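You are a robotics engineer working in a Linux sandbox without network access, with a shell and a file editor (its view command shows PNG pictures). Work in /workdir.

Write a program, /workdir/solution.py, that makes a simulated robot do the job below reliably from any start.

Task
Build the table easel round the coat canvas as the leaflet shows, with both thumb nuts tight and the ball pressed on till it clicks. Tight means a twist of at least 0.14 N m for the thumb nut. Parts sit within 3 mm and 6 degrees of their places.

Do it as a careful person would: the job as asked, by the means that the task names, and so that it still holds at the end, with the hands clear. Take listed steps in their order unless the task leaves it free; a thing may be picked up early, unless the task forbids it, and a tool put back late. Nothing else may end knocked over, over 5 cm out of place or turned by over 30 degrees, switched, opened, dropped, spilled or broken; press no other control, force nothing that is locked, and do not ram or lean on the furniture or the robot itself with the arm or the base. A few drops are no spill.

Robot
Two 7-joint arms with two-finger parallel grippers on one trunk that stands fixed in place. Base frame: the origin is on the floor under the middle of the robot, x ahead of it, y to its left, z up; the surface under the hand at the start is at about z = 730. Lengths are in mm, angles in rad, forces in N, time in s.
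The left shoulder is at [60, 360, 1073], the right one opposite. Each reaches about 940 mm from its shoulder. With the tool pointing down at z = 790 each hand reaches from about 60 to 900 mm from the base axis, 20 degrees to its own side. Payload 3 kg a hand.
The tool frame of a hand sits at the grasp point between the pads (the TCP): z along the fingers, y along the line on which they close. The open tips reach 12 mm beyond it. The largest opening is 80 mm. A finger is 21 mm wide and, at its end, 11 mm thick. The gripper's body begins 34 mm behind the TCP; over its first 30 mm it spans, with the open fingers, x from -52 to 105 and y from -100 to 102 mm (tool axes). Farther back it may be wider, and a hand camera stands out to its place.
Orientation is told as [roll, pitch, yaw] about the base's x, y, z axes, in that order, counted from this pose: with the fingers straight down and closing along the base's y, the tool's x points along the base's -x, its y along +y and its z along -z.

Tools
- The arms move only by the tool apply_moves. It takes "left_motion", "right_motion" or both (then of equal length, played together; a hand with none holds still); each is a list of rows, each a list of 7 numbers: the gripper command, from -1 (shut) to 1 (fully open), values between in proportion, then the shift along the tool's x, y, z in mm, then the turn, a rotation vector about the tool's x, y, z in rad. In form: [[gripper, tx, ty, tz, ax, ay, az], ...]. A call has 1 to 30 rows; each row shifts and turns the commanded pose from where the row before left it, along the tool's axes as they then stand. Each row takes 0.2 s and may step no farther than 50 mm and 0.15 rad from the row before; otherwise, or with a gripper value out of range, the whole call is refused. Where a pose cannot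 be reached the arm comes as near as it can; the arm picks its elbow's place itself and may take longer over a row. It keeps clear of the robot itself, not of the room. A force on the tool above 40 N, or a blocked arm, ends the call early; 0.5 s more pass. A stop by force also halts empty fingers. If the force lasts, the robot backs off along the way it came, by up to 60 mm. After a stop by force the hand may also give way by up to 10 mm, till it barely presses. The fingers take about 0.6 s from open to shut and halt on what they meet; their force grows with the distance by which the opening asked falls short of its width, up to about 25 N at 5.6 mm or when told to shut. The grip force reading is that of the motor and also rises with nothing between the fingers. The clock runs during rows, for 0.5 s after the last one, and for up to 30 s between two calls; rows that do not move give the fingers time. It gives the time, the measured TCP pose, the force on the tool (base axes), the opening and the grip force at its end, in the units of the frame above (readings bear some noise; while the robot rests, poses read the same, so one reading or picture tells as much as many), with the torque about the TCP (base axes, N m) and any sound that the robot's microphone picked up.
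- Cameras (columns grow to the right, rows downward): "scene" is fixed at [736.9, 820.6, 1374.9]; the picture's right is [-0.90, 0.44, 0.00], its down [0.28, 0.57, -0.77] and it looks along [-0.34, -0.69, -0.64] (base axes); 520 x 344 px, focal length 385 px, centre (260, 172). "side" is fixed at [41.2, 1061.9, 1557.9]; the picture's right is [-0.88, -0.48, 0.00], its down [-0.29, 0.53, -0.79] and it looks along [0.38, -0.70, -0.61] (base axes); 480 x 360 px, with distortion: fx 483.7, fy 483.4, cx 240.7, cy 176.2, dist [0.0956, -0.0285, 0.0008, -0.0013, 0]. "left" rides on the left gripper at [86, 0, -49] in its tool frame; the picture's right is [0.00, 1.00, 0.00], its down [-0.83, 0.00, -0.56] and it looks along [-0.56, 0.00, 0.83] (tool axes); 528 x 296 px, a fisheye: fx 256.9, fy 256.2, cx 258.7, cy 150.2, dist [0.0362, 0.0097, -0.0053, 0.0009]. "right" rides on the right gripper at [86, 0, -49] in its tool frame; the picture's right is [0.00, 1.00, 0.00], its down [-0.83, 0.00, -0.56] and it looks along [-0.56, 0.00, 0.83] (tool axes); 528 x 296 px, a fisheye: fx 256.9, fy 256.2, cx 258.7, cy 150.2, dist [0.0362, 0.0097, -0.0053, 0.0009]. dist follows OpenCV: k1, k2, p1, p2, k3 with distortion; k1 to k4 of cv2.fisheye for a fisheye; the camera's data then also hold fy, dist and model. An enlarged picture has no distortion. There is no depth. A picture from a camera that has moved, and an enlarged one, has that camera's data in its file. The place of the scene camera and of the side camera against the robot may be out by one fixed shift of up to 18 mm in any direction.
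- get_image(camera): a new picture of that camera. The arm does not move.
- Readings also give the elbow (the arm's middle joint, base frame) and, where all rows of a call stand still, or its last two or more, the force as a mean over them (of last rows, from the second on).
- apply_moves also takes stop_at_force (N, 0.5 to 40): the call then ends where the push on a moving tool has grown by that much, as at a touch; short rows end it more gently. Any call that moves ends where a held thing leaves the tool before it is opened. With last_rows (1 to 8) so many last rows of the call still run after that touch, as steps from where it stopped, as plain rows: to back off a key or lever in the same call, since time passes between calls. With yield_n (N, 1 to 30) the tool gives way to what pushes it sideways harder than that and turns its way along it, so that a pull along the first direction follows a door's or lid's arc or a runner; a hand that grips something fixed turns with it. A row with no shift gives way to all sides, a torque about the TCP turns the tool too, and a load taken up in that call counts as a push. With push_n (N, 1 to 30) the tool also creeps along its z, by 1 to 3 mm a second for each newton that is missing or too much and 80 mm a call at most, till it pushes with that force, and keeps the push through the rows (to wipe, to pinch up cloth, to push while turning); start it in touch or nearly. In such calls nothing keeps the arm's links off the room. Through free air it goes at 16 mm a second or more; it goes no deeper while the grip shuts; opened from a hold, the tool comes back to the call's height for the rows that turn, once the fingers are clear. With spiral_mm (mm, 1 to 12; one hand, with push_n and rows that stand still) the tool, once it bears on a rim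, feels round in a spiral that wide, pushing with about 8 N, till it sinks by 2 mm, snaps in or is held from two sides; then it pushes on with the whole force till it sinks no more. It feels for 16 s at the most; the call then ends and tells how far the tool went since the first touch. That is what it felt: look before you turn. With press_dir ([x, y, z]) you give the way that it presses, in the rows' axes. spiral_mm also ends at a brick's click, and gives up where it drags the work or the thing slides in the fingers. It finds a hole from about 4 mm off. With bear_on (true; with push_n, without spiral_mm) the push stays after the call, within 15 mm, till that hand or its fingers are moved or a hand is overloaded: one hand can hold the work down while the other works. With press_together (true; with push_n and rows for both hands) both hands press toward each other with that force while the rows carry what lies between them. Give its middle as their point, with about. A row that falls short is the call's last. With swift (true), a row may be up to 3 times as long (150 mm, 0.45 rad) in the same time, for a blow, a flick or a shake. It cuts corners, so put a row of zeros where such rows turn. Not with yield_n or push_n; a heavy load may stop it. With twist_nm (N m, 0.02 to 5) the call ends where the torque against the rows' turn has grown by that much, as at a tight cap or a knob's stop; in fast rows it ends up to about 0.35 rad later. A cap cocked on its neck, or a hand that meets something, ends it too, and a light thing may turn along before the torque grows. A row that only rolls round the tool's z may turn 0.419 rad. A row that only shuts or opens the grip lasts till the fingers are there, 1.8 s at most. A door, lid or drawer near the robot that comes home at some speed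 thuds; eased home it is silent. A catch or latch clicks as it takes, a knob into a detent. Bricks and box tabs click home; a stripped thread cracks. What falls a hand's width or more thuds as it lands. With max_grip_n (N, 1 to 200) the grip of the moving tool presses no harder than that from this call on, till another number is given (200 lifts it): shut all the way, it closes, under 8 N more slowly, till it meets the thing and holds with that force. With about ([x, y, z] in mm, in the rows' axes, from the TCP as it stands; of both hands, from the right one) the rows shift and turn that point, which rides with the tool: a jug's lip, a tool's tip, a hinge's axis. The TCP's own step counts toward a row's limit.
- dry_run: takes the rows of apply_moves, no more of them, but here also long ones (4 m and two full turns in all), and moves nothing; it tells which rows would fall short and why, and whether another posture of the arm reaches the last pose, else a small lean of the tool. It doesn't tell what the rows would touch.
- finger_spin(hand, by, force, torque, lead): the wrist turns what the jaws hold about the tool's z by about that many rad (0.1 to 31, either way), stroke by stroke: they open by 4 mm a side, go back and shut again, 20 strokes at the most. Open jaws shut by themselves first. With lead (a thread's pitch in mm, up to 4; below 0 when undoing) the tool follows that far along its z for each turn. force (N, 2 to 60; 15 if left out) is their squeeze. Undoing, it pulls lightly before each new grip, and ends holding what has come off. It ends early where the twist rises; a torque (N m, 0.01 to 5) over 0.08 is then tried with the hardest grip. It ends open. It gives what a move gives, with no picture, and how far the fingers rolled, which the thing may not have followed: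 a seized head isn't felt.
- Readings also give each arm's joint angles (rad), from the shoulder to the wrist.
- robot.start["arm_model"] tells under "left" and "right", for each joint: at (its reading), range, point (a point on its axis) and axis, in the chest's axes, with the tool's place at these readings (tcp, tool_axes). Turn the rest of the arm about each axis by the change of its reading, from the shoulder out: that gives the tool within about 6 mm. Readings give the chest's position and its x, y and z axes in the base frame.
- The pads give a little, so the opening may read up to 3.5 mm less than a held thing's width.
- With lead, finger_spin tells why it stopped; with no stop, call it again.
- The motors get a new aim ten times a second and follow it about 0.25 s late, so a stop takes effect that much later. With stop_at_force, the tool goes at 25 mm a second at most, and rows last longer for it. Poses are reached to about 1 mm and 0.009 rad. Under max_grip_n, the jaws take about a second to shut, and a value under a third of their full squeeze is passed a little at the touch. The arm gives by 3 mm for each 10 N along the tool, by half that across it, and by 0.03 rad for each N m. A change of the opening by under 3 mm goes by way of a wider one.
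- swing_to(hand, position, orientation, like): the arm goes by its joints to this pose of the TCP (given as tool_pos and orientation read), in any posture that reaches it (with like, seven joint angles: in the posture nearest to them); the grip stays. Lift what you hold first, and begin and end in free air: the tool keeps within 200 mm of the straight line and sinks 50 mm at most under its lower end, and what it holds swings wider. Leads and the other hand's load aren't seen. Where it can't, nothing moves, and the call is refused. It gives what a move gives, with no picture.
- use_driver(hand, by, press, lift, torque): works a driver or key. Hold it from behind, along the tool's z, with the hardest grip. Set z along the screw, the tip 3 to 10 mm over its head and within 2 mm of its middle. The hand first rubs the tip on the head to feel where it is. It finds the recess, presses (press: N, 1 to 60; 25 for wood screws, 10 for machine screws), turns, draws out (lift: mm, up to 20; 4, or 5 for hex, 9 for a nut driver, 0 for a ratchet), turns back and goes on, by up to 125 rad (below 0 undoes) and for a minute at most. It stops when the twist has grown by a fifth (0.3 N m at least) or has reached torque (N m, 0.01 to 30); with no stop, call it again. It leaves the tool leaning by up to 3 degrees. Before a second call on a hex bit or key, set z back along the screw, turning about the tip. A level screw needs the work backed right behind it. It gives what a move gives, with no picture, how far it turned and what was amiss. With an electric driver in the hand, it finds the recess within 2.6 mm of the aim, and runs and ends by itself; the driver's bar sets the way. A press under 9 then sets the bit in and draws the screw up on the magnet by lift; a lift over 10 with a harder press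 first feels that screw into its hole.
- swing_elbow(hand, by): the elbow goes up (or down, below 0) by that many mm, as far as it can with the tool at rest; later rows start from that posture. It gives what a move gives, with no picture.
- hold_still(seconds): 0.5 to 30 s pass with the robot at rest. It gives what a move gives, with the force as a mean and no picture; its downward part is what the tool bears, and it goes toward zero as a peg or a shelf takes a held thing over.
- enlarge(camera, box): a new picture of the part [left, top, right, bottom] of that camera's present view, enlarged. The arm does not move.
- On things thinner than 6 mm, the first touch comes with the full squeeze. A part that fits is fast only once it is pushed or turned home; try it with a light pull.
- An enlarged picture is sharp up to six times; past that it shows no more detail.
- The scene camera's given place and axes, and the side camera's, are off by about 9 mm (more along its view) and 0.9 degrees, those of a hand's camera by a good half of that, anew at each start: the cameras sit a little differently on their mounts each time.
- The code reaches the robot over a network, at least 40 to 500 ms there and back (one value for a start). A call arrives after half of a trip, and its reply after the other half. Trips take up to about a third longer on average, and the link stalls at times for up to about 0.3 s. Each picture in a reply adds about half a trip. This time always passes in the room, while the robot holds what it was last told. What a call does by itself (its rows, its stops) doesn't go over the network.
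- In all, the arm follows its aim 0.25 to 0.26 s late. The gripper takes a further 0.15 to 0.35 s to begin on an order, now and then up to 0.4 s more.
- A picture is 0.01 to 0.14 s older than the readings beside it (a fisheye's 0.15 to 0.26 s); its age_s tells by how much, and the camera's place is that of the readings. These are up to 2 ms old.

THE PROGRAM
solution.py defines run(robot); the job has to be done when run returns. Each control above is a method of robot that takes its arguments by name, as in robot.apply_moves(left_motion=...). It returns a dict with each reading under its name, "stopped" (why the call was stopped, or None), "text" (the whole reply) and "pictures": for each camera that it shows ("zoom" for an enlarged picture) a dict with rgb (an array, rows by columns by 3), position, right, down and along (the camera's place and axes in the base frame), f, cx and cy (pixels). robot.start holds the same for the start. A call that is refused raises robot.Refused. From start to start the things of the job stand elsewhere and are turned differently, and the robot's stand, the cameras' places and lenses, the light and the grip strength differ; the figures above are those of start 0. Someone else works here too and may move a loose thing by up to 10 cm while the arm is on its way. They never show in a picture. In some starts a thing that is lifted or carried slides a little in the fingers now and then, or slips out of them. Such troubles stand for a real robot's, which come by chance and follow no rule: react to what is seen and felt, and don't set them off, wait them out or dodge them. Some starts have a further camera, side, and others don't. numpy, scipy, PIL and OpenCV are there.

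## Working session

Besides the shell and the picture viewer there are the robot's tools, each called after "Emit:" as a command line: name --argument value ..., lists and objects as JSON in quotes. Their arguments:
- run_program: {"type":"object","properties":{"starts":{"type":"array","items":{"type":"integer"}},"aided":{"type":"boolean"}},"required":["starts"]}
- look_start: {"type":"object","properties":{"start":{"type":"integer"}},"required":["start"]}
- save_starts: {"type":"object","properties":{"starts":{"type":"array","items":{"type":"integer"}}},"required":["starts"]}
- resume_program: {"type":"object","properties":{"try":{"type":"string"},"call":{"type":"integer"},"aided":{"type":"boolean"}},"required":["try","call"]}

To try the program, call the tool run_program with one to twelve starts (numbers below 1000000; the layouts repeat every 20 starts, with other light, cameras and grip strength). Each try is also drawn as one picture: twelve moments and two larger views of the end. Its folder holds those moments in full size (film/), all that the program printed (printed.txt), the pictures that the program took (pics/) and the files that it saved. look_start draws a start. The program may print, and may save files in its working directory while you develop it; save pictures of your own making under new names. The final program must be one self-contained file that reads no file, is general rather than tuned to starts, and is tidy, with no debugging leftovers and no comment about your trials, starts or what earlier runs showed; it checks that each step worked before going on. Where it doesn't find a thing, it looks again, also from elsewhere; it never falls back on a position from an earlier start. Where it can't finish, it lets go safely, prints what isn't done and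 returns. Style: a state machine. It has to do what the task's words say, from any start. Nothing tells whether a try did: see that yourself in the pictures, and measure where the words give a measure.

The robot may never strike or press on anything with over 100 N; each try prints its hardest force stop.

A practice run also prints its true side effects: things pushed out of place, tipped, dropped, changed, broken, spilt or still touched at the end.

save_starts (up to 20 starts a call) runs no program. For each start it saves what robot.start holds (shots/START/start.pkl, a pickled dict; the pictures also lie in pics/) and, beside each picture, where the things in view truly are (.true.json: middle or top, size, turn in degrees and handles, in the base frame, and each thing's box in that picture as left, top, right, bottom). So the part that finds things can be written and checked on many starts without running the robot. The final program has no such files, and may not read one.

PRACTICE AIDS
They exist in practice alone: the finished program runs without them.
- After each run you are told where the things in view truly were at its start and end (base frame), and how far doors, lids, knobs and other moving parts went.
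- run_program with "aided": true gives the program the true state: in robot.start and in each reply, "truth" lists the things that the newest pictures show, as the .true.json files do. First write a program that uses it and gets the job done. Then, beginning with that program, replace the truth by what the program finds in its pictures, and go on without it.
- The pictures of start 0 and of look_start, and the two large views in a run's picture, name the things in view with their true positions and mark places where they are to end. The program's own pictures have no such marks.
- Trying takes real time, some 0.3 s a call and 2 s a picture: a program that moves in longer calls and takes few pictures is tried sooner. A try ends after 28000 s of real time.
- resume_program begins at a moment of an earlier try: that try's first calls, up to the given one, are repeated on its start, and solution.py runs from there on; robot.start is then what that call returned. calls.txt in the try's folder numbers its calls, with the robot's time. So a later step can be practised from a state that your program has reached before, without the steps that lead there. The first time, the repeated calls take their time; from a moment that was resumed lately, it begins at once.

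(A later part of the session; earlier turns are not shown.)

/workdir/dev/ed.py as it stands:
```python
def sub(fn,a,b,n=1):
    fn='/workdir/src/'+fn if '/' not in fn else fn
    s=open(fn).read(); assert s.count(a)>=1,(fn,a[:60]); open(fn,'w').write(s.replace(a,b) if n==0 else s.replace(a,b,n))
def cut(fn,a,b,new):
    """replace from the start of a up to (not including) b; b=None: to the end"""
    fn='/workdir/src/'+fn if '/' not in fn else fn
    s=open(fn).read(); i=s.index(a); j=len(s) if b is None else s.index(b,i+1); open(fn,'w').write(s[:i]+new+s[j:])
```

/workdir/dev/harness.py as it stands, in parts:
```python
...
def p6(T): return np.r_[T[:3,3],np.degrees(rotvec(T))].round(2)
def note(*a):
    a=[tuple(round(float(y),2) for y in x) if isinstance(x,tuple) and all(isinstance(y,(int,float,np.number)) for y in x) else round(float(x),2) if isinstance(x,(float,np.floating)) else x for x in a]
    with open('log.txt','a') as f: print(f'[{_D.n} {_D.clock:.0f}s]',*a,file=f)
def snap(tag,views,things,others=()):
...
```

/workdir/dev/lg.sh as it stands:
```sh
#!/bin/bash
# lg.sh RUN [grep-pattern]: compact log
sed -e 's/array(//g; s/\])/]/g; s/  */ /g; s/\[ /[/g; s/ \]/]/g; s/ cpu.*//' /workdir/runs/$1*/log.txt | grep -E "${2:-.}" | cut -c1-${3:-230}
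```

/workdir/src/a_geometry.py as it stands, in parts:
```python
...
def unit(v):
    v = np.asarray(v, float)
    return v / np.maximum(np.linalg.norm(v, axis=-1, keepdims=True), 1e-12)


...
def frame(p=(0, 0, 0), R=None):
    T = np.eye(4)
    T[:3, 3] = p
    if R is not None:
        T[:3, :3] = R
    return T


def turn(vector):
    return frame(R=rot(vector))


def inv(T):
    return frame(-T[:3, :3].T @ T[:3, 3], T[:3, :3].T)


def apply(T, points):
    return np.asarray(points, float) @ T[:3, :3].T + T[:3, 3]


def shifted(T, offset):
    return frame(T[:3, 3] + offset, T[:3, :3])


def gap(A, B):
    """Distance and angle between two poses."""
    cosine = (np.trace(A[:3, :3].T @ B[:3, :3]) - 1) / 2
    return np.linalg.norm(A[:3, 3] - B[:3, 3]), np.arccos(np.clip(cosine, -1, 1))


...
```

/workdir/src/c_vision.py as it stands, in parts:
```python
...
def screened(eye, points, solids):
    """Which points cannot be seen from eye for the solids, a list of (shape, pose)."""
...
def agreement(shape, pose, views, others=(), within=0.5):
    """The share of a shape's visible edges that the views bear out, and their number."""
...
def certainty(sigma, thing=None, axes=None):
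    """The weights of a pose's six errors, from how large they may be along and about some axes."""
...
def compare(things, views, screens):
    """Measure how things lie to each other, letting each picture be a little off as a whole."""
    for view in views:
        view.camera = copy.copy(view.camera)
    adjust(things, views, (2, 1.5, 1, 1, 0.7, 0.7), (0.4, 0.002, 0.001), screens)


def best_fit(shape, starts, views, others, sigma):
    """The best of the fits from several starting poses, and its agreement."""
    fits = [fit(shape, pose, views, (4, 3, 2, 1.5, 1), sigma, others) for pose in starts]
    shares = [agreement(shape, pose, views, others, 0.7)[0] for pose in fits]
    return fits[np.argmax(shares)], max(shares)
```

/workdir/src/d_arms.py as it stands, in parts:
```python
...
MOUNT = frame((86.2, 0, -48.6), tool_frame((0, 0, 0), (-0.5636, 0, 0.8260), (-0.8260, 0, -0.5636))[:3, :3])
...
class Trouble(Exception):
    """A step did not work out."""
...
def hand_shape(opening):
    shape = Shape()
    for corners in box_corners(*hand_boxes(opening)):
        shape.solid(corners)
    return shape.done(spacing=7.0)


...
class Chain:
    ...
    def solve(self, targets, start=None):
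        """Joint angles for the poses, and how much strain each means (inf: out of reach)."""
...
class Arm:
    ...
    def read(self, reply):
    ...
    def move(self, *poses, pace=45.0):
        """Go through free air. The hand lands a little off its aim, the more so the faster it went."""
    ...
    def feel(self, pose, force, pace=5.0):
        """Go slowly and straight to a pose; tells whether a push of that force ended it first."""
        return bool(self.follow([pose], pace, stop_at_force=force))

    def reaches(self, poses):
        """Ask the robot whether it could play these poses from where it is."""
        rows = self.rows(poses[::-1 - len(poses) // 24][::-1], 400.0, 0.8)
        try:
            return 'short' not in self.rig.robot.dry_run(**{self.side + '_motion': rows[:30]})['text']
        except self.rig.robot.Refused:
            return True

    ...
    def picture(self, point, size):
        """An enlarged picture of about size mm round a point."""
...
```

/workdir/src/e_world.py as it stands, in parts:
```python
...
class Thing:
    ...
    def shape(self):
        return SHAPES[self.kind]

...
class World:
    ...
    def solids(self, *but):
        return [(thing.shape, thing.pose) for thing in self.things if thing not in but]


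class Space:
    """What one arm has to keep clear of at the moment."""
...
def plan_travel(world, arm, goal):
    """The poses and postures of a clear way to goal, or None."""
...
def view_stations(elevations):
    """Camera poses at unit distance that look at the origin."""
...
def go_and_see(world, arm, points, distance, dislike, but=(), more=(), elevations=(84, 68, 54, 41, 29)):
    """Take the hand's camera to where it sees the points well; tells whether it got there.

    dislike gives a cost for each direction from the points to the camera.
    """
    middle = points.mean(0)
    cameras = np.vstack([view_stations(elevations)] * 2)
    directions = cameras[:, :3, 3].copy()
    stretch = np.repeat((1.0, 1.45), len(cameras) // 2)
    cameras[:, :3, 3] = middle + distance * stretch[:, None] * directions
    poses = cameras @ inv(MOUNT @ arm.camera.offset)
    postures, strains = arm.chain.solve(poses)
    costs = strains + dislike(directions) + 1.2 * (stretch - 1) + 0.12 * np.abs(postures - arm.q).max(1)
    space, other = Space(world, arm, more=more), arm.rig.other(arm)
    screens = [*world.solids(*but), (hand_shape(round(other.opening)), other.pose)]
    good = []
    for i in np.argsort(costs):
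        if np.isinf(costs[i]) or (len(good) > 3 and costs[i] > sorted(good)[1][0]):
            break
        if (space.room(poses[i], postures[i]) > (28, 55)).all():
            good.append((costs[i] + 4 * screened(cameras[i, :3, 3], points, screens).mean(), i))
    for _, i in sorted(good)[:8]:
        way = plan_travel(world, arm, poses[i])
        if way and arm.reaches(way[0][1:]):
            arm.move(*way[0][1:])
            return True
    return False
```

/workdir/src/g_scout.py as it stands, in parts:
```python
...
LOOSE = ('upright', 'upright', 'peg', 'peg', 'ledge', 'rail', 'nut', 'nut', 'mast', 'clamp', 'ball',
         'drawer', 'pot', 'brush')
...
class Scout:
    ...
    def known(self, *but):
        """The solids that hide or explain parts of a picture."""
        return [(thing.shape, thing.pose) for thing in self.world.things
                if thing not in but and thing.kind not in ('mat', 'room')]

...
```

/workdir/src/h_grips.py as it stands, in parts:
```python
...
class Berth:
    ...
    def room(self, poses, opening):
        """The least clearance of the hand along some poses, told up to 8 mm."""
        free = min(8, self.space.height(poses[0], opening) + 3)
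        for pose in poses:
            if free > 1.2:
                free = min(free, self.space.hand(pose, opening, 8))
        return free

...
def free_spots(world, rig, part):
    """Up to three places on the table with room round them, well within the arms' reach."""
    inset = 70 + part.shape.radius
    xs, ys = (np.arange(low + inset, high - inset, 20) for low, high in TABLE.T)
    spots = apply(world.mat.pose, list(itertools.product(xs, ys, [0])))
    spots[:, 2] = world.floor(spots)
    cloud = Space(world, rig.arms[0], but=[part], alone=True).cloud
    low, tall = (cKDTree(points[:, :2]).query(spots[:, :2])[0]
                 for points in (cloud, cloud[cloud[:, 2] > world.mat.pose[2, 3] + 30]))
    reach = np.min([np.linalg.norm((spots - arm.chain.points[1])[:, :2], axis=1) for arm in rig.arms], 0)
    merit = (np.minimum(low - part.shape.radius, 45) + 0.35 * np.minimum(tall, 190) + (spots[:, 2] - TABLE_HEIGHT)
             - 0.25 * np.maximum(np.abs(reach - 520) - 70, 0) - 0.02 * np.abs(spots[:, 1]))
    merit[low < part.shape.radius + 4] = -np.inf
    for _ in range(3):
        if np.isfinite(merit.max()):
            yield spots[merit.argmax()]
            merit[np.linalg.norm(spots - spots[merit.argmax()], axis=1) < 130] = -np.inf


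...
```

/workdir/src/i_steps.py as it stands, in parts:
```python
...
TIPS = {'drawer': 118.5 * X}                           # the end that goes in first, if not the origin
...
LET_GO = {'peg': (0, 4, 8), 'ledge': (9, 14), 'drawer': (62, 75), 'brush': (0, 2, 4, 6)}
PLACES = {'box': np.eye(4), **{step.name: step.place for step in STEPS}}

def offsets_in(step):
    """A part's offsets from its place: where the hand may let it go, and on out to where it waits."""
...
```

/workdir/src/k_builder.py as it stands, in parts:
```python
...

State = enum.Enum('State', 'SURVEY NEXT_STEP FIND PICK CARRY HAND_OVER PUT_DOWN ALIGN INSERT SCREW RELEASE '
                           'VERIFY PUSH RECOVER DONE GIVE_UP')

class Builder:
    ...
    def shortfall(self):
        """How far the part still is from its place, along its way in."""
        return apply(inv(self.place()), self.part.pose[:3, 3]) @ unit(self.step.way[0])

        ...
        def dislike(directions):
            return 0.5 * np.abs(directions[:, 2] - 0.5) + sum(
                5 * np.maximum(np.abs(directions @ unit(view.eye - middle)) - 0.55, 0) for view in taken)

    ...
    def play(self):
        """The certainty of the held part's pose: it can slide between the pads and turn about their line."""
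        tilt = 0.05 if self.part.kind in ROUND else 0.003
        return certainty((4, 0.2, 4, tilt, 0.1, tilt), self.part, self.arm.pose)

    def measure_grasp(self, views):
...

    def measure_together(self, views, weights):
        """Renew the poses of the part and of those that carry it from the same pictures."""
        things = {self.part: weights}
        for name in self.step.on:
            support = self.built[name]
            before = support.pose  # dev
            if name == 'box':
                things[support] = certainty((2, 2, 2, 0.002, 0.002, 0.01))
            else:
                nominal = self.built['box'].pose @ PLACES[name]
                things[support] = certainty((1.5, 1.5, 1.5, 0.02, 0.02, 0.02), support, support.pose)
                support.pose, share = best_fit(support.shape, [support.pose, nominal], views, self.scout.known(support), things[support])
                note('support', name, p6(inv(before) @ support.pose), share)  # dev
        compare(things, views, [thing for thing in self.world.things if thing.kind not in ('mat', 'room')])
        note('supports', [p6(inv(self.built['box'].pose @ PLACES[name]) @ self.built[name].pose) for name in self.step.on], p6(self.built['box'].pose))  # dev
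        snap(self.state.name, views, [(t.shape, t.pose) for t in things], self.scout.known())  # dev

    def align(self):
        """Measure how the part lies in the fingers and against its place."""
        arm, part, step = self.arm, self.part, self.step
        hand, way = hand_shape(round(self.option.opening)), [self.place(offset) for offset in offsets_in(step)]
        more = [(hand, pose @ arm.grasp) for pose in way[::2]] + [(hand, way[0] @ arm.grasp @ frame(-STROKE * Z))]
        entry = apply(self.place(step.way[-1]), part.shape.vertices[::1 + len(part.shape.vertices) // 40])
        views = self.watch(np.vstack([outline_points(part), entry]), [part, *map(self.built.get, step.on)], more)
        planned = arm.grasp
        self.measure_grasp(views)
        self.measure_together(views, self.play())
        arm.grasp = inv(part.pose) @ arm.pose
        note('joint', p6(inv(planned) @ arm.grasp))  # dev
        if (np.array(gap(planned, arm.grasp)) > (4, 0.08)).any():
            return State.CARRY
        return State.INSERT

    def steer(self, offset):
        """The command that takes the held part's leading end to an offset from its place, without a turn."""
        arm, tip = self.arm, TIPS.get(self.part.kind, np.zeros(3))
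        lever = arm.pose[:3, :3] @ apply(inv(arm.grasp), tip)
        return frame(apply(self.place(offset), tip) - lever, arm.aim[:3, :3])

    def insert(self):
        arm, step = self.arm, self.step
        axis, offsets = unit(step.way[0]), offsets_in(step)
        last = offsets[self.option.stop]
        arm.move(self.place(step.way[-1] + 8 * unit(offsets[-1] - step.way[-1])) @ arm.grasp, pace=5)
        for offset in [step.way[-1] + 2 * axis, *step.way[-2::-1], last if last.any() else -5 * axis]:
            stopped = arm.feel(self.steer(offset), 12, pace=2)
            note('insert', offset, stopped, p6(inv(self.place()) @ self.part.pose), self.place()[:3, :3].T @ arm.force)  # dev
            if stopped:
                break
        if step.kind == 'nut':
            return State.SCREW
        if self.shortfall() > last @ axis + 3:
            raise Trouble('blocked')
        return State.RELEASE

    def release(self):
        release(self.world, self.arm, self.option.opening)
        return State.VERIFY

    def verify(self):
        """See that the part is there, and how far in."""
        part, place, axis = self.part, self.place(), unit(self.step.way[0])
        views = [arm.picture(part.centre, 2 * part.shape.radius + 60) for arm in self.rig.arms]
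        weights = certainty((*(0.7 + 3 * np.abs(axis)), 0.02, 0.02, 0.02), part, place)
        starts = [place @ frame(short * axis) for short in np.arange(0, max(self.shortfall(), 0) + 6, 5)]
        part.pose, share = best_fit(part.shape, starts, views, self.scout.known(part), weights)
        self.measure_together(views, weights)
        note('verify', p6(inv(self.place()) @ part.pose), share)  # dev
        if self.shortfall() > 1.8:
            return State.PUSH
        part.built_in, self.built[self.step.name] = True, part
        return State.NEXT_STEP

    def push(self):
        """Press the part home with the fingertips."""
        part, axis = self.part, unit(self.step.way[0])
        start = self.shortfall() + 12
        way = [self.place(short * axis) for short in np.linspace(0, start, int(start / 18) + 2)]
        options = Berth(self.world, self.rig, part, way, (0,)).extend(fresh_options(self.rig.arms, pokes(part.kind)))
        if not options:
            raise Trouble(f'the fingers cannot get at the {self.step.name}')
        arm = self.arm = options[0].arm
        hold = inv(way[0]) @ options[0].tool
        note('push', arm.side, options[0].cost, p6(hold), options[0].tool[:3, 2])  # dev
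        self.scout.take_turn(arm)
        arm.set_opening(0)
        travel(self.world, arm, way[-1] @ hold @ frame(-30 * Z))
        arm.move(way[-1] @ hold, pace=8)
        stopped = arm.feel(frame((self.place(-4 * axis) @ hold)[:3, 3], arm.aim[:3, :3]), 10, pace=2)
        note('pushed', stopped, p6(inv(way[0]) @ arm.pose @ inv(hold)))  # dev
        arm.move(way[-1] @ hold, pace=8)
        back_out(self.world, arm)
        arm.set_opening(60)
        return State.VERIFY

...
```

```bash
cd /workdir
python3 - <<'E'
exec(open('dev/ed.py').read())
cut('e_world.py',"    middle = points.mean(0)\n    cameras",None,'''    middle, stations = points.mean(0), view_stations(elevations)
    space, other = Space(world, arm, more=more), arm.rig.other(arm)
    screens = [*world.solids(*but), (hand_shape(round(other.opening)), other.pose)]
    good = []
    for stretch in (1.0, 1.4, 1.9, 2.5):
        if len(good) > 3 and 1.2 * (stretch - 1) > sorted(good, key=lambda entry: entry[0])[1][0] - 0.2:
            break
        cameras = stations.copy()
        cameras[:, :3, 3] = middle + distance * stretch * stations[:, :3, 3]
        poses = cameras @ inv(MOUNT @ arm.camera.offset)
        postures, strains = arm.chain.solve(poses)
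        costs = strains + dislike(stations[:, :3, 3]) + 1.2 * (stretch - 1) + 0.12 * np.abs(postures - arm.q).max(1)
        for i in np.argsort(costs):
            if np.isinf(costs[i]) or (len(good) > 5 and costs[i] > sorted(cost for cost, _ in good)[3]):
                break
            if (space.room(poses[i], postures[i]) > (28, 55)).all():
                good.append((costs[i] + 4 * screened(cameras[i, :3, 3], points, screens).mean(), poses[i]))
    for _, pose in sorted(good, key=lambda entry: entry[0])[:10]:
        way = plan_travel(world, arm, pose)
        if way and arm.reaches(way[0][1:]):
            arm.move(*way[0][1:])
            return True
    return False
''')
sub('k_builder.py',"INSERT SCREW RELEASE '\n                           'VERIFY","INSERT CONFIRM '\n                           'SCREW VERIFY")
cut('k_builder.py',"    def measure_together","    def align",'''    def track_box(self, views):
        """The box can slide: renew its pose, and that of all that is built on it."""
        box = self.built['box']
        others = self.scout.known(box)
        starts = [shifted(box.pose, offset) for offset in (0 * X, 6 * X, -6 * X, 6 * Y, -6 * Y)]
        pose, share = best_fit(box.shape, starts, views, others, (4, 4, 0.7, 0.001, 0.001, 0.03))
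        count = agreement(box.shape, pose, views, others)[1]
        note('box', p6(pose), share, count)  # dev
        if count > 80 and share > 0.45:
            change = pose @ inv(box.pose)
            for part in self.built.values():
                part.pose = change @ part.pose

    def measure_together(self, views, weights):
        """Renew the poses of the part and of those that carry it from the same pictures."""
        things = {self.part: weights}
        for name in self.step.on:
            support = self.built[name]
            before = support.pose  # dev
            if name == 'box':
                things[support] = certainty((2, 2, 2, 0.001, 0.001, 0.01))
            else:
                nominal = self.built['box'].pose @ PLACES[name]
                things[support] = certainty((1.5, 1.5, 1.5, 0.02, 0.02, 0.02), support, support.pose)
                support.pose, share = best_fit(support.shape, [support.pose, nominal], views, self.scout.known(support), things[support])
                note('support', name, p6(inv(before) @ support.pose), share)  # dev
        compare(things, views, [thing for thing in self.world.things if thing.kind not in ('mat', 'room')])
        note('supports', [p6(inv(self.built['box'].pose @ PLACES[name]) @ self.built[name].pose) for name in self.step.on])  # dev
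        snap(self.state.name, views, [(t.shape, t.pose) for t in things], self.scout.known())  # dev

    def glance(self):
        """A picture of the part from each hand as it stands, after a wider one of the box."""
        views = [arm.picture(self.part.centre, 2 * self.part.shape.radius + 60) for arm in self.rig.arms]
        self.track_box([*views, self.rig.other(self.arm).picture(self.built['box'].centre, 280)])
        return views

''')
sub('k_builder.py',"""        planned = arm.grasp
        self.measure_grasp(views)
        self.measure_together""","""        planned = arm.grasp
        self.measure_grasp(views)
        self.track_box([*views, self.rig.other(arm).picture(self.built['box'].centre, 280)])
        self.measure_together""")
cut('k_builder.py',"    def steer","    def push",'''    def steer(self, offset):
        """The command that takes the held part's leading end to an offset from its place, if possible without a turn."""
        arm, tip, place = self.arm, TIPS.get(self.part.kind, np.zeros(3)), self.place(offset)
        if gap(place, self.part.pose)[1] > 0.012:
            return place @ arm.grasp
        return frame(apply(place, tip) - arm.pose[:3, :3] @ apply(inv(arm.grasp), tip), arm.aim[:3, :3])

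    def astray(self):
        """How far the part's leading end is to the side of its way in."""
        tip, axis = TIPS.get(self.part.kind, np.zeros(3)), unit(self.step.way[0])
        place = self.place(self.shortfall() * axis)
        return np.linalg.norm(np.cross(apply(inv(place) @ self.part.pose, tip) - tip, axis))

    def insert(self):
        arm, step = self.arm, self.step
        axis, offsets = unit(step.way[0]), offsets_in(step)
        last, force = offsets[self.option.stop], PUSH_FORCE.get(step.kind, 12)
        arm.move(self.place(step.way[-1] + 8 * unit(offsets[-1] - step.way[-1])) @ arm.grasp, pace=5)
        if not any(arm.feel(self.steer(offset + 2 * axis), force, pace=2.5) for offset in step.way[::-1]):
            for _ in range(4):
                note('astray', self.astray())  # dev
                if self.astray() > 0.45:
                    arm.feel(self.steer(step.way[0] + 2 * axis), force, pace=1)
            pace = 1.2 if np.linalg.norm(step.way[0] - last) < 25 else 3.2
            stopped = arm.feel(self.steer(last if last.any() else -4 * axis), force, pace)
            note('insert', stopped, p6(inv(self.place()) @ self.part.pose), self.place()[:3, :3].T @ arm.force)  # dev
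        return State.SCREW if step.kind == 'nut' else State.CONFIRM

    def confirm(self):
        """Let go only when the pictures show that the part has gone in."""
        arm, step = self.arm, self.step
        views = self.glance()
        self.measure_grasp(views)
        self.measure_together(views, self.play())
        arm.grasp = inv(self.part.pose) @ arm.pose
        note('confirm', p6(inv(self.place()) @ self.part.pose))  # dev
        if self.shortfall() > max(LET_GO.get(step.kind, (0,))) + 2.5 or self.astray() > 3:
            raise Trouble(f'the {step.name} did not go in')
        release(self.world, arm, self.option.opening)
        return State.VERIFY

    def verify(self):
        """See that the part is there, and how far in."""
        views = self.glance()
        part, place, axis = self.part, self.place(), unit(self.step.way[0])
        weights = certainty((*(0.7 + 3 * np.abs(axis)), 0.02, 0.02, 0.02), part, place)
        starts = [place @ frame(short * axis) for short in np.arange(0, max(self.shortfall(), 0) + 6, 5)]
        part.pose, share = best_fit(part.shape, starts, views, self.scout.known(part), weights)
        self.measure_together(views, weights)
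        note('verify', p6(inv(self.place()) @ part.pose), share)  # dev
        if self.shortfall() > 1.8:
            return State.PUSH
        part.built_in, self.built[self.step.name] = True, part
        return State.NEXT_STEP

''')
sub('k_builder.py',"arm.aim[:3, :3]), 10, pace=2)","arm.aim[:3, :3]), PUSH_FORCE.get(part.kind, 12), pace=1.2)")
sub('i_steps.py',"PLACES = {","PUSH_FORCE = {'peg': 4.0, 'drawer': 4.5}               # harder level pushes would slide the box\nPLACES = {")
sub('h_grips.py',"- 0.02 * np.abs(spots[:, 1]))","- 0.04 * np.abs(spots[:, 1]))")
E
python3 build.py dev resume=021:0164_right_peg_FIND stop='nut SCREW|RECOVER'
```

```text
try 021_start0 call 164 0164_right_peg_FIND.pkl
2481 lines
```

Emit:
resume_program --try "021_start0" --call 164

```text
start 0: the program ran to its end; ended at 548 s after 107 calls; force stops 0; side effects: pressed on wallx- with the arm or base; picture: runs/022_start0/film.png
truly, at the start (base frame, mm): easel upright middle [415.0, 417.0, 753.0], turned 104.0 degrees; brass peg middle [693.0, -191.0, 750.0], turned 138.0 degrees; easel upright middle [467.0, 417.0, 753.0], turned 104.0 degrees; brass peg middle [481.0, 159.0, 744.0], turned -157.0 degrees; easel ledge middle [559.0, 440.0, 746.0], turned 52.0 degrees; head rail middle [433.0, 218.0, 747.0], turned 82.0 degrees; easel mast middle [675.0, 416.0, 755.0], turned 148.0 degrees; coat canvas middle [670.0, -95.0, 813.0], turned -90.0 degrees; canvas clamp middle [385.0, -29.0, 746.0], turned -111.0 degrees; pencil drawer middle [576.0, -210.0, 746.0], turned -30.0 degrees; blue water pot middle [474.0, -166.0, 753.0], turned 28.0 degrees; short red brush middle [593.0, -45.0, 751.0], turned -180.0 degrees; thumb nut middle [404.0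, 110.0, 745.0], turned 21.0 degrees; thumb nut middle [382.0, -263.0, 737.0], turned 48.0 degrees; ball finial middle [795.0, -88.0, 742.0], turned 169.0 degrees; easel box middle [587.0, 180.0, 770.0], turned -90.0 degrees
truly, at the end (base frame, mm): easel upright middle [626.0, 230.0, 861.0], turned -90.0 degrees; brass peg middle [611.0, 130.0, 816.0], turned 104.0 degrees; easel upright middle [626.0, 130.0, 861.0], turned -90.0 degrees; brass peg middle [610.0, 230.0, 816.0], turned -88.0 degrees; easel ledge middle [559.0, 440.0, 746.0], turned 52.0 degrees; head rail middle [433.0, 218.0, 747.0], turned 82.0 degrees; easel mast middle [675.0, 416.0, 755.0], turned 153.0 degrees; coat canvas middle [670.0, -95.0, 813.0], turned -90.0 degrees; canvas clamp middle [385.0, -29.0, 746.0], turned -111.0 degrees; pencil drawer middle [576.0, -210.0, 746.0], turned -30.0 degrees; blue water pot middle [474.0, -166.0, 753.0], turned 28.0 degrees; short red brush middle [593.0, -45.0, 751.0], turned -180.0 degrees; thumb nut middle [404.0, 110.0, 745.0], turned 21.0 degrees; thumb nut middle [382.0, -263.0, 737.0], turned 48.0 degrees; ball finial middle [795.0, -88.0, 742.0], turned 169.0 degrees
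FIND: the right arm was stopped: stopped in row 30 (right hand): the arm was blocked; the commanded pose is now the measured one
stopped as asked
```

```bash
cd /workdir; dev/lg.sh 022 'INSERT|astray|insert|box|supports|confirm|verify|push|TROUBLE|joint|File|Error|SCREW'
```

```text
[192 372s] box [587.49 180.61 738.63 -0. -0.05 0.04] 0.79 1224
[192 372s] supports [[0.08, -0.45, 1.44, 0.07, 0.55, 0.33]]
[192 372s] joint [0.17 0.17 0.13 -0.41 0.02 -0.45]
[192 372s] == right_peg INSERT
[194 377s] astray 0.54
[195 378s] astray 0.6
[196 379s] astray 0.42
[196 379s] astray 0.42
[197 384s] insert True [0.5 -0.21 -0.91 -0.18 0.13 -0.] [-0.01 0.6 0.7]
[201 385s] box [587.68 180.14 739.08 -0.05 -0.04 0.07] 0.79 579
[201 385s] supports [[-0.32, -0.6 , 1.83, 1.37, 1.6 , -0.11]]
[201 385s] confirm [0.95 -0.15 -0.38 -0.98 -2.29 1.21]
[207 393s] box [587.67 180.03 739.11 -0.11 -0.05 0.08] 0.78 854
[207 393s] supports [[0.01, -0.47, 1.92, 0.02, -0.24, -0.34]]
[207 393s] verify [-1.22 0.61 -0.3 1.41 0.32 -1.32] 0.83
[239 481s] box [587.51 180.36 738.67 -0.09 0.03 -0.1] 0.69 1154
[239 481s] supports [[-0.6 , -0.13, 0.79, 0.16, 1.55, 0.26]]
[239 481s] joint [-0.46 0.01 -0.54 -0.7 4.03 -0.88]
[239 481s] == left_peg INSERT
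[241 486s] astray 0.51
[242 486s] astray 0.52
[243 487s] astray 0.51
[244 488s] astray 0.52
[246 492s] insert False [-0. 0.34 9.12 -0.17 0.21 -0.21] [-0.61 0.3 0.61]
[250 493s] box [586.76 179.66 738.38 -0.08 0.11 0.03] 0.75 785
[250 493s] supports [[0.36, 1.03, 1.54, 0.87, 1.3 , -0.42]]
[250 493s] confirm [0.43 -0.52 9.18 1.63 -2.83 2.57]
[256 501s] box [586.76 179.79 738.32 -0.02 0.12 -0.1] 0.72 823
[256 501s] supports [[0.76, 0.22, 1.38, 0.32, -1.76, 0.76]]
[256 501s] verify [-0.58 -0.64 8.65 -0.86 -2.74 -0.6] 0.84
[256 501s] push right 0.36 [-2.68 -1.55 54.64 39. -145.55 10.45] [0.82 -0.24 -0.53]
[263 528s] pushed False [1.29 0.9 -2.24 -0.04 0.07 0.04]
[270 535s] box [589.42 179.22 738.57 -0.06 -0.01 0.06] 0.79 446
[270 535s] supports [[0.05, 0.72, -0.01, 0.01, -0.35, 1.67]]
[270 535s] verify [1.54 -0.71 -0.84 -1.86 -2.08 -0.28] 0.88
[271 545s] TROUBLE the right arm was stopped: stopped in row 30 (right hand): the arm was blocked; the commanded pose is now the measured one
```

```bash
cd /workdir && ls && wc -l src/*.py && ls dev runs
```

```text
build.py
dev
pics
runs
shots
solution.py
src
start0
view
   233 src/a_geometry.py
   154 src/b_parts.py
   270 src/c_vision.py
   271 src/d_arms.py
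   232 src/e_world.py
   314 src/f_search.py
   214 src/g_scout.py
   297 src/h_grips.py
    59 src/i_steps.py
    32 src/j_handling.py
   302 src/k_builder.py
  2378 total
dev:
__pycache__
cal008.pkl
cfg.json
collect.py
ed.py
ex.py
harness.py
l16.pkl
lg.sh
lib.py
meas.py
meas2.py
mont.py
r16.pkl
showlog.py
t1.py
t_close.py
t_dims.py
t_plan.py
t_search.py
x_meet.py
x_touch.py
x_track.py

runs:
002_start1
003_start1
004_start16
005_start16
006_start16
006_start3
007_start16
008_start0
008_start1
008_start2
008_start3
008_start4
008_start5
008_start6
008_start7
008_start8
008_start9
009_start10
009_start13
009_start14
009_start4
009_start7
010_start0
011_start0
012_start0
013_start0
014_start0
015_start0
016_start0
017_start0
018_start1
018_start10
018_start2
018_start3
018_start4
018_start5
018_start6
018_start7
018_start8
018_start9
019_start0
020_start0
021_start0
022_start0
```

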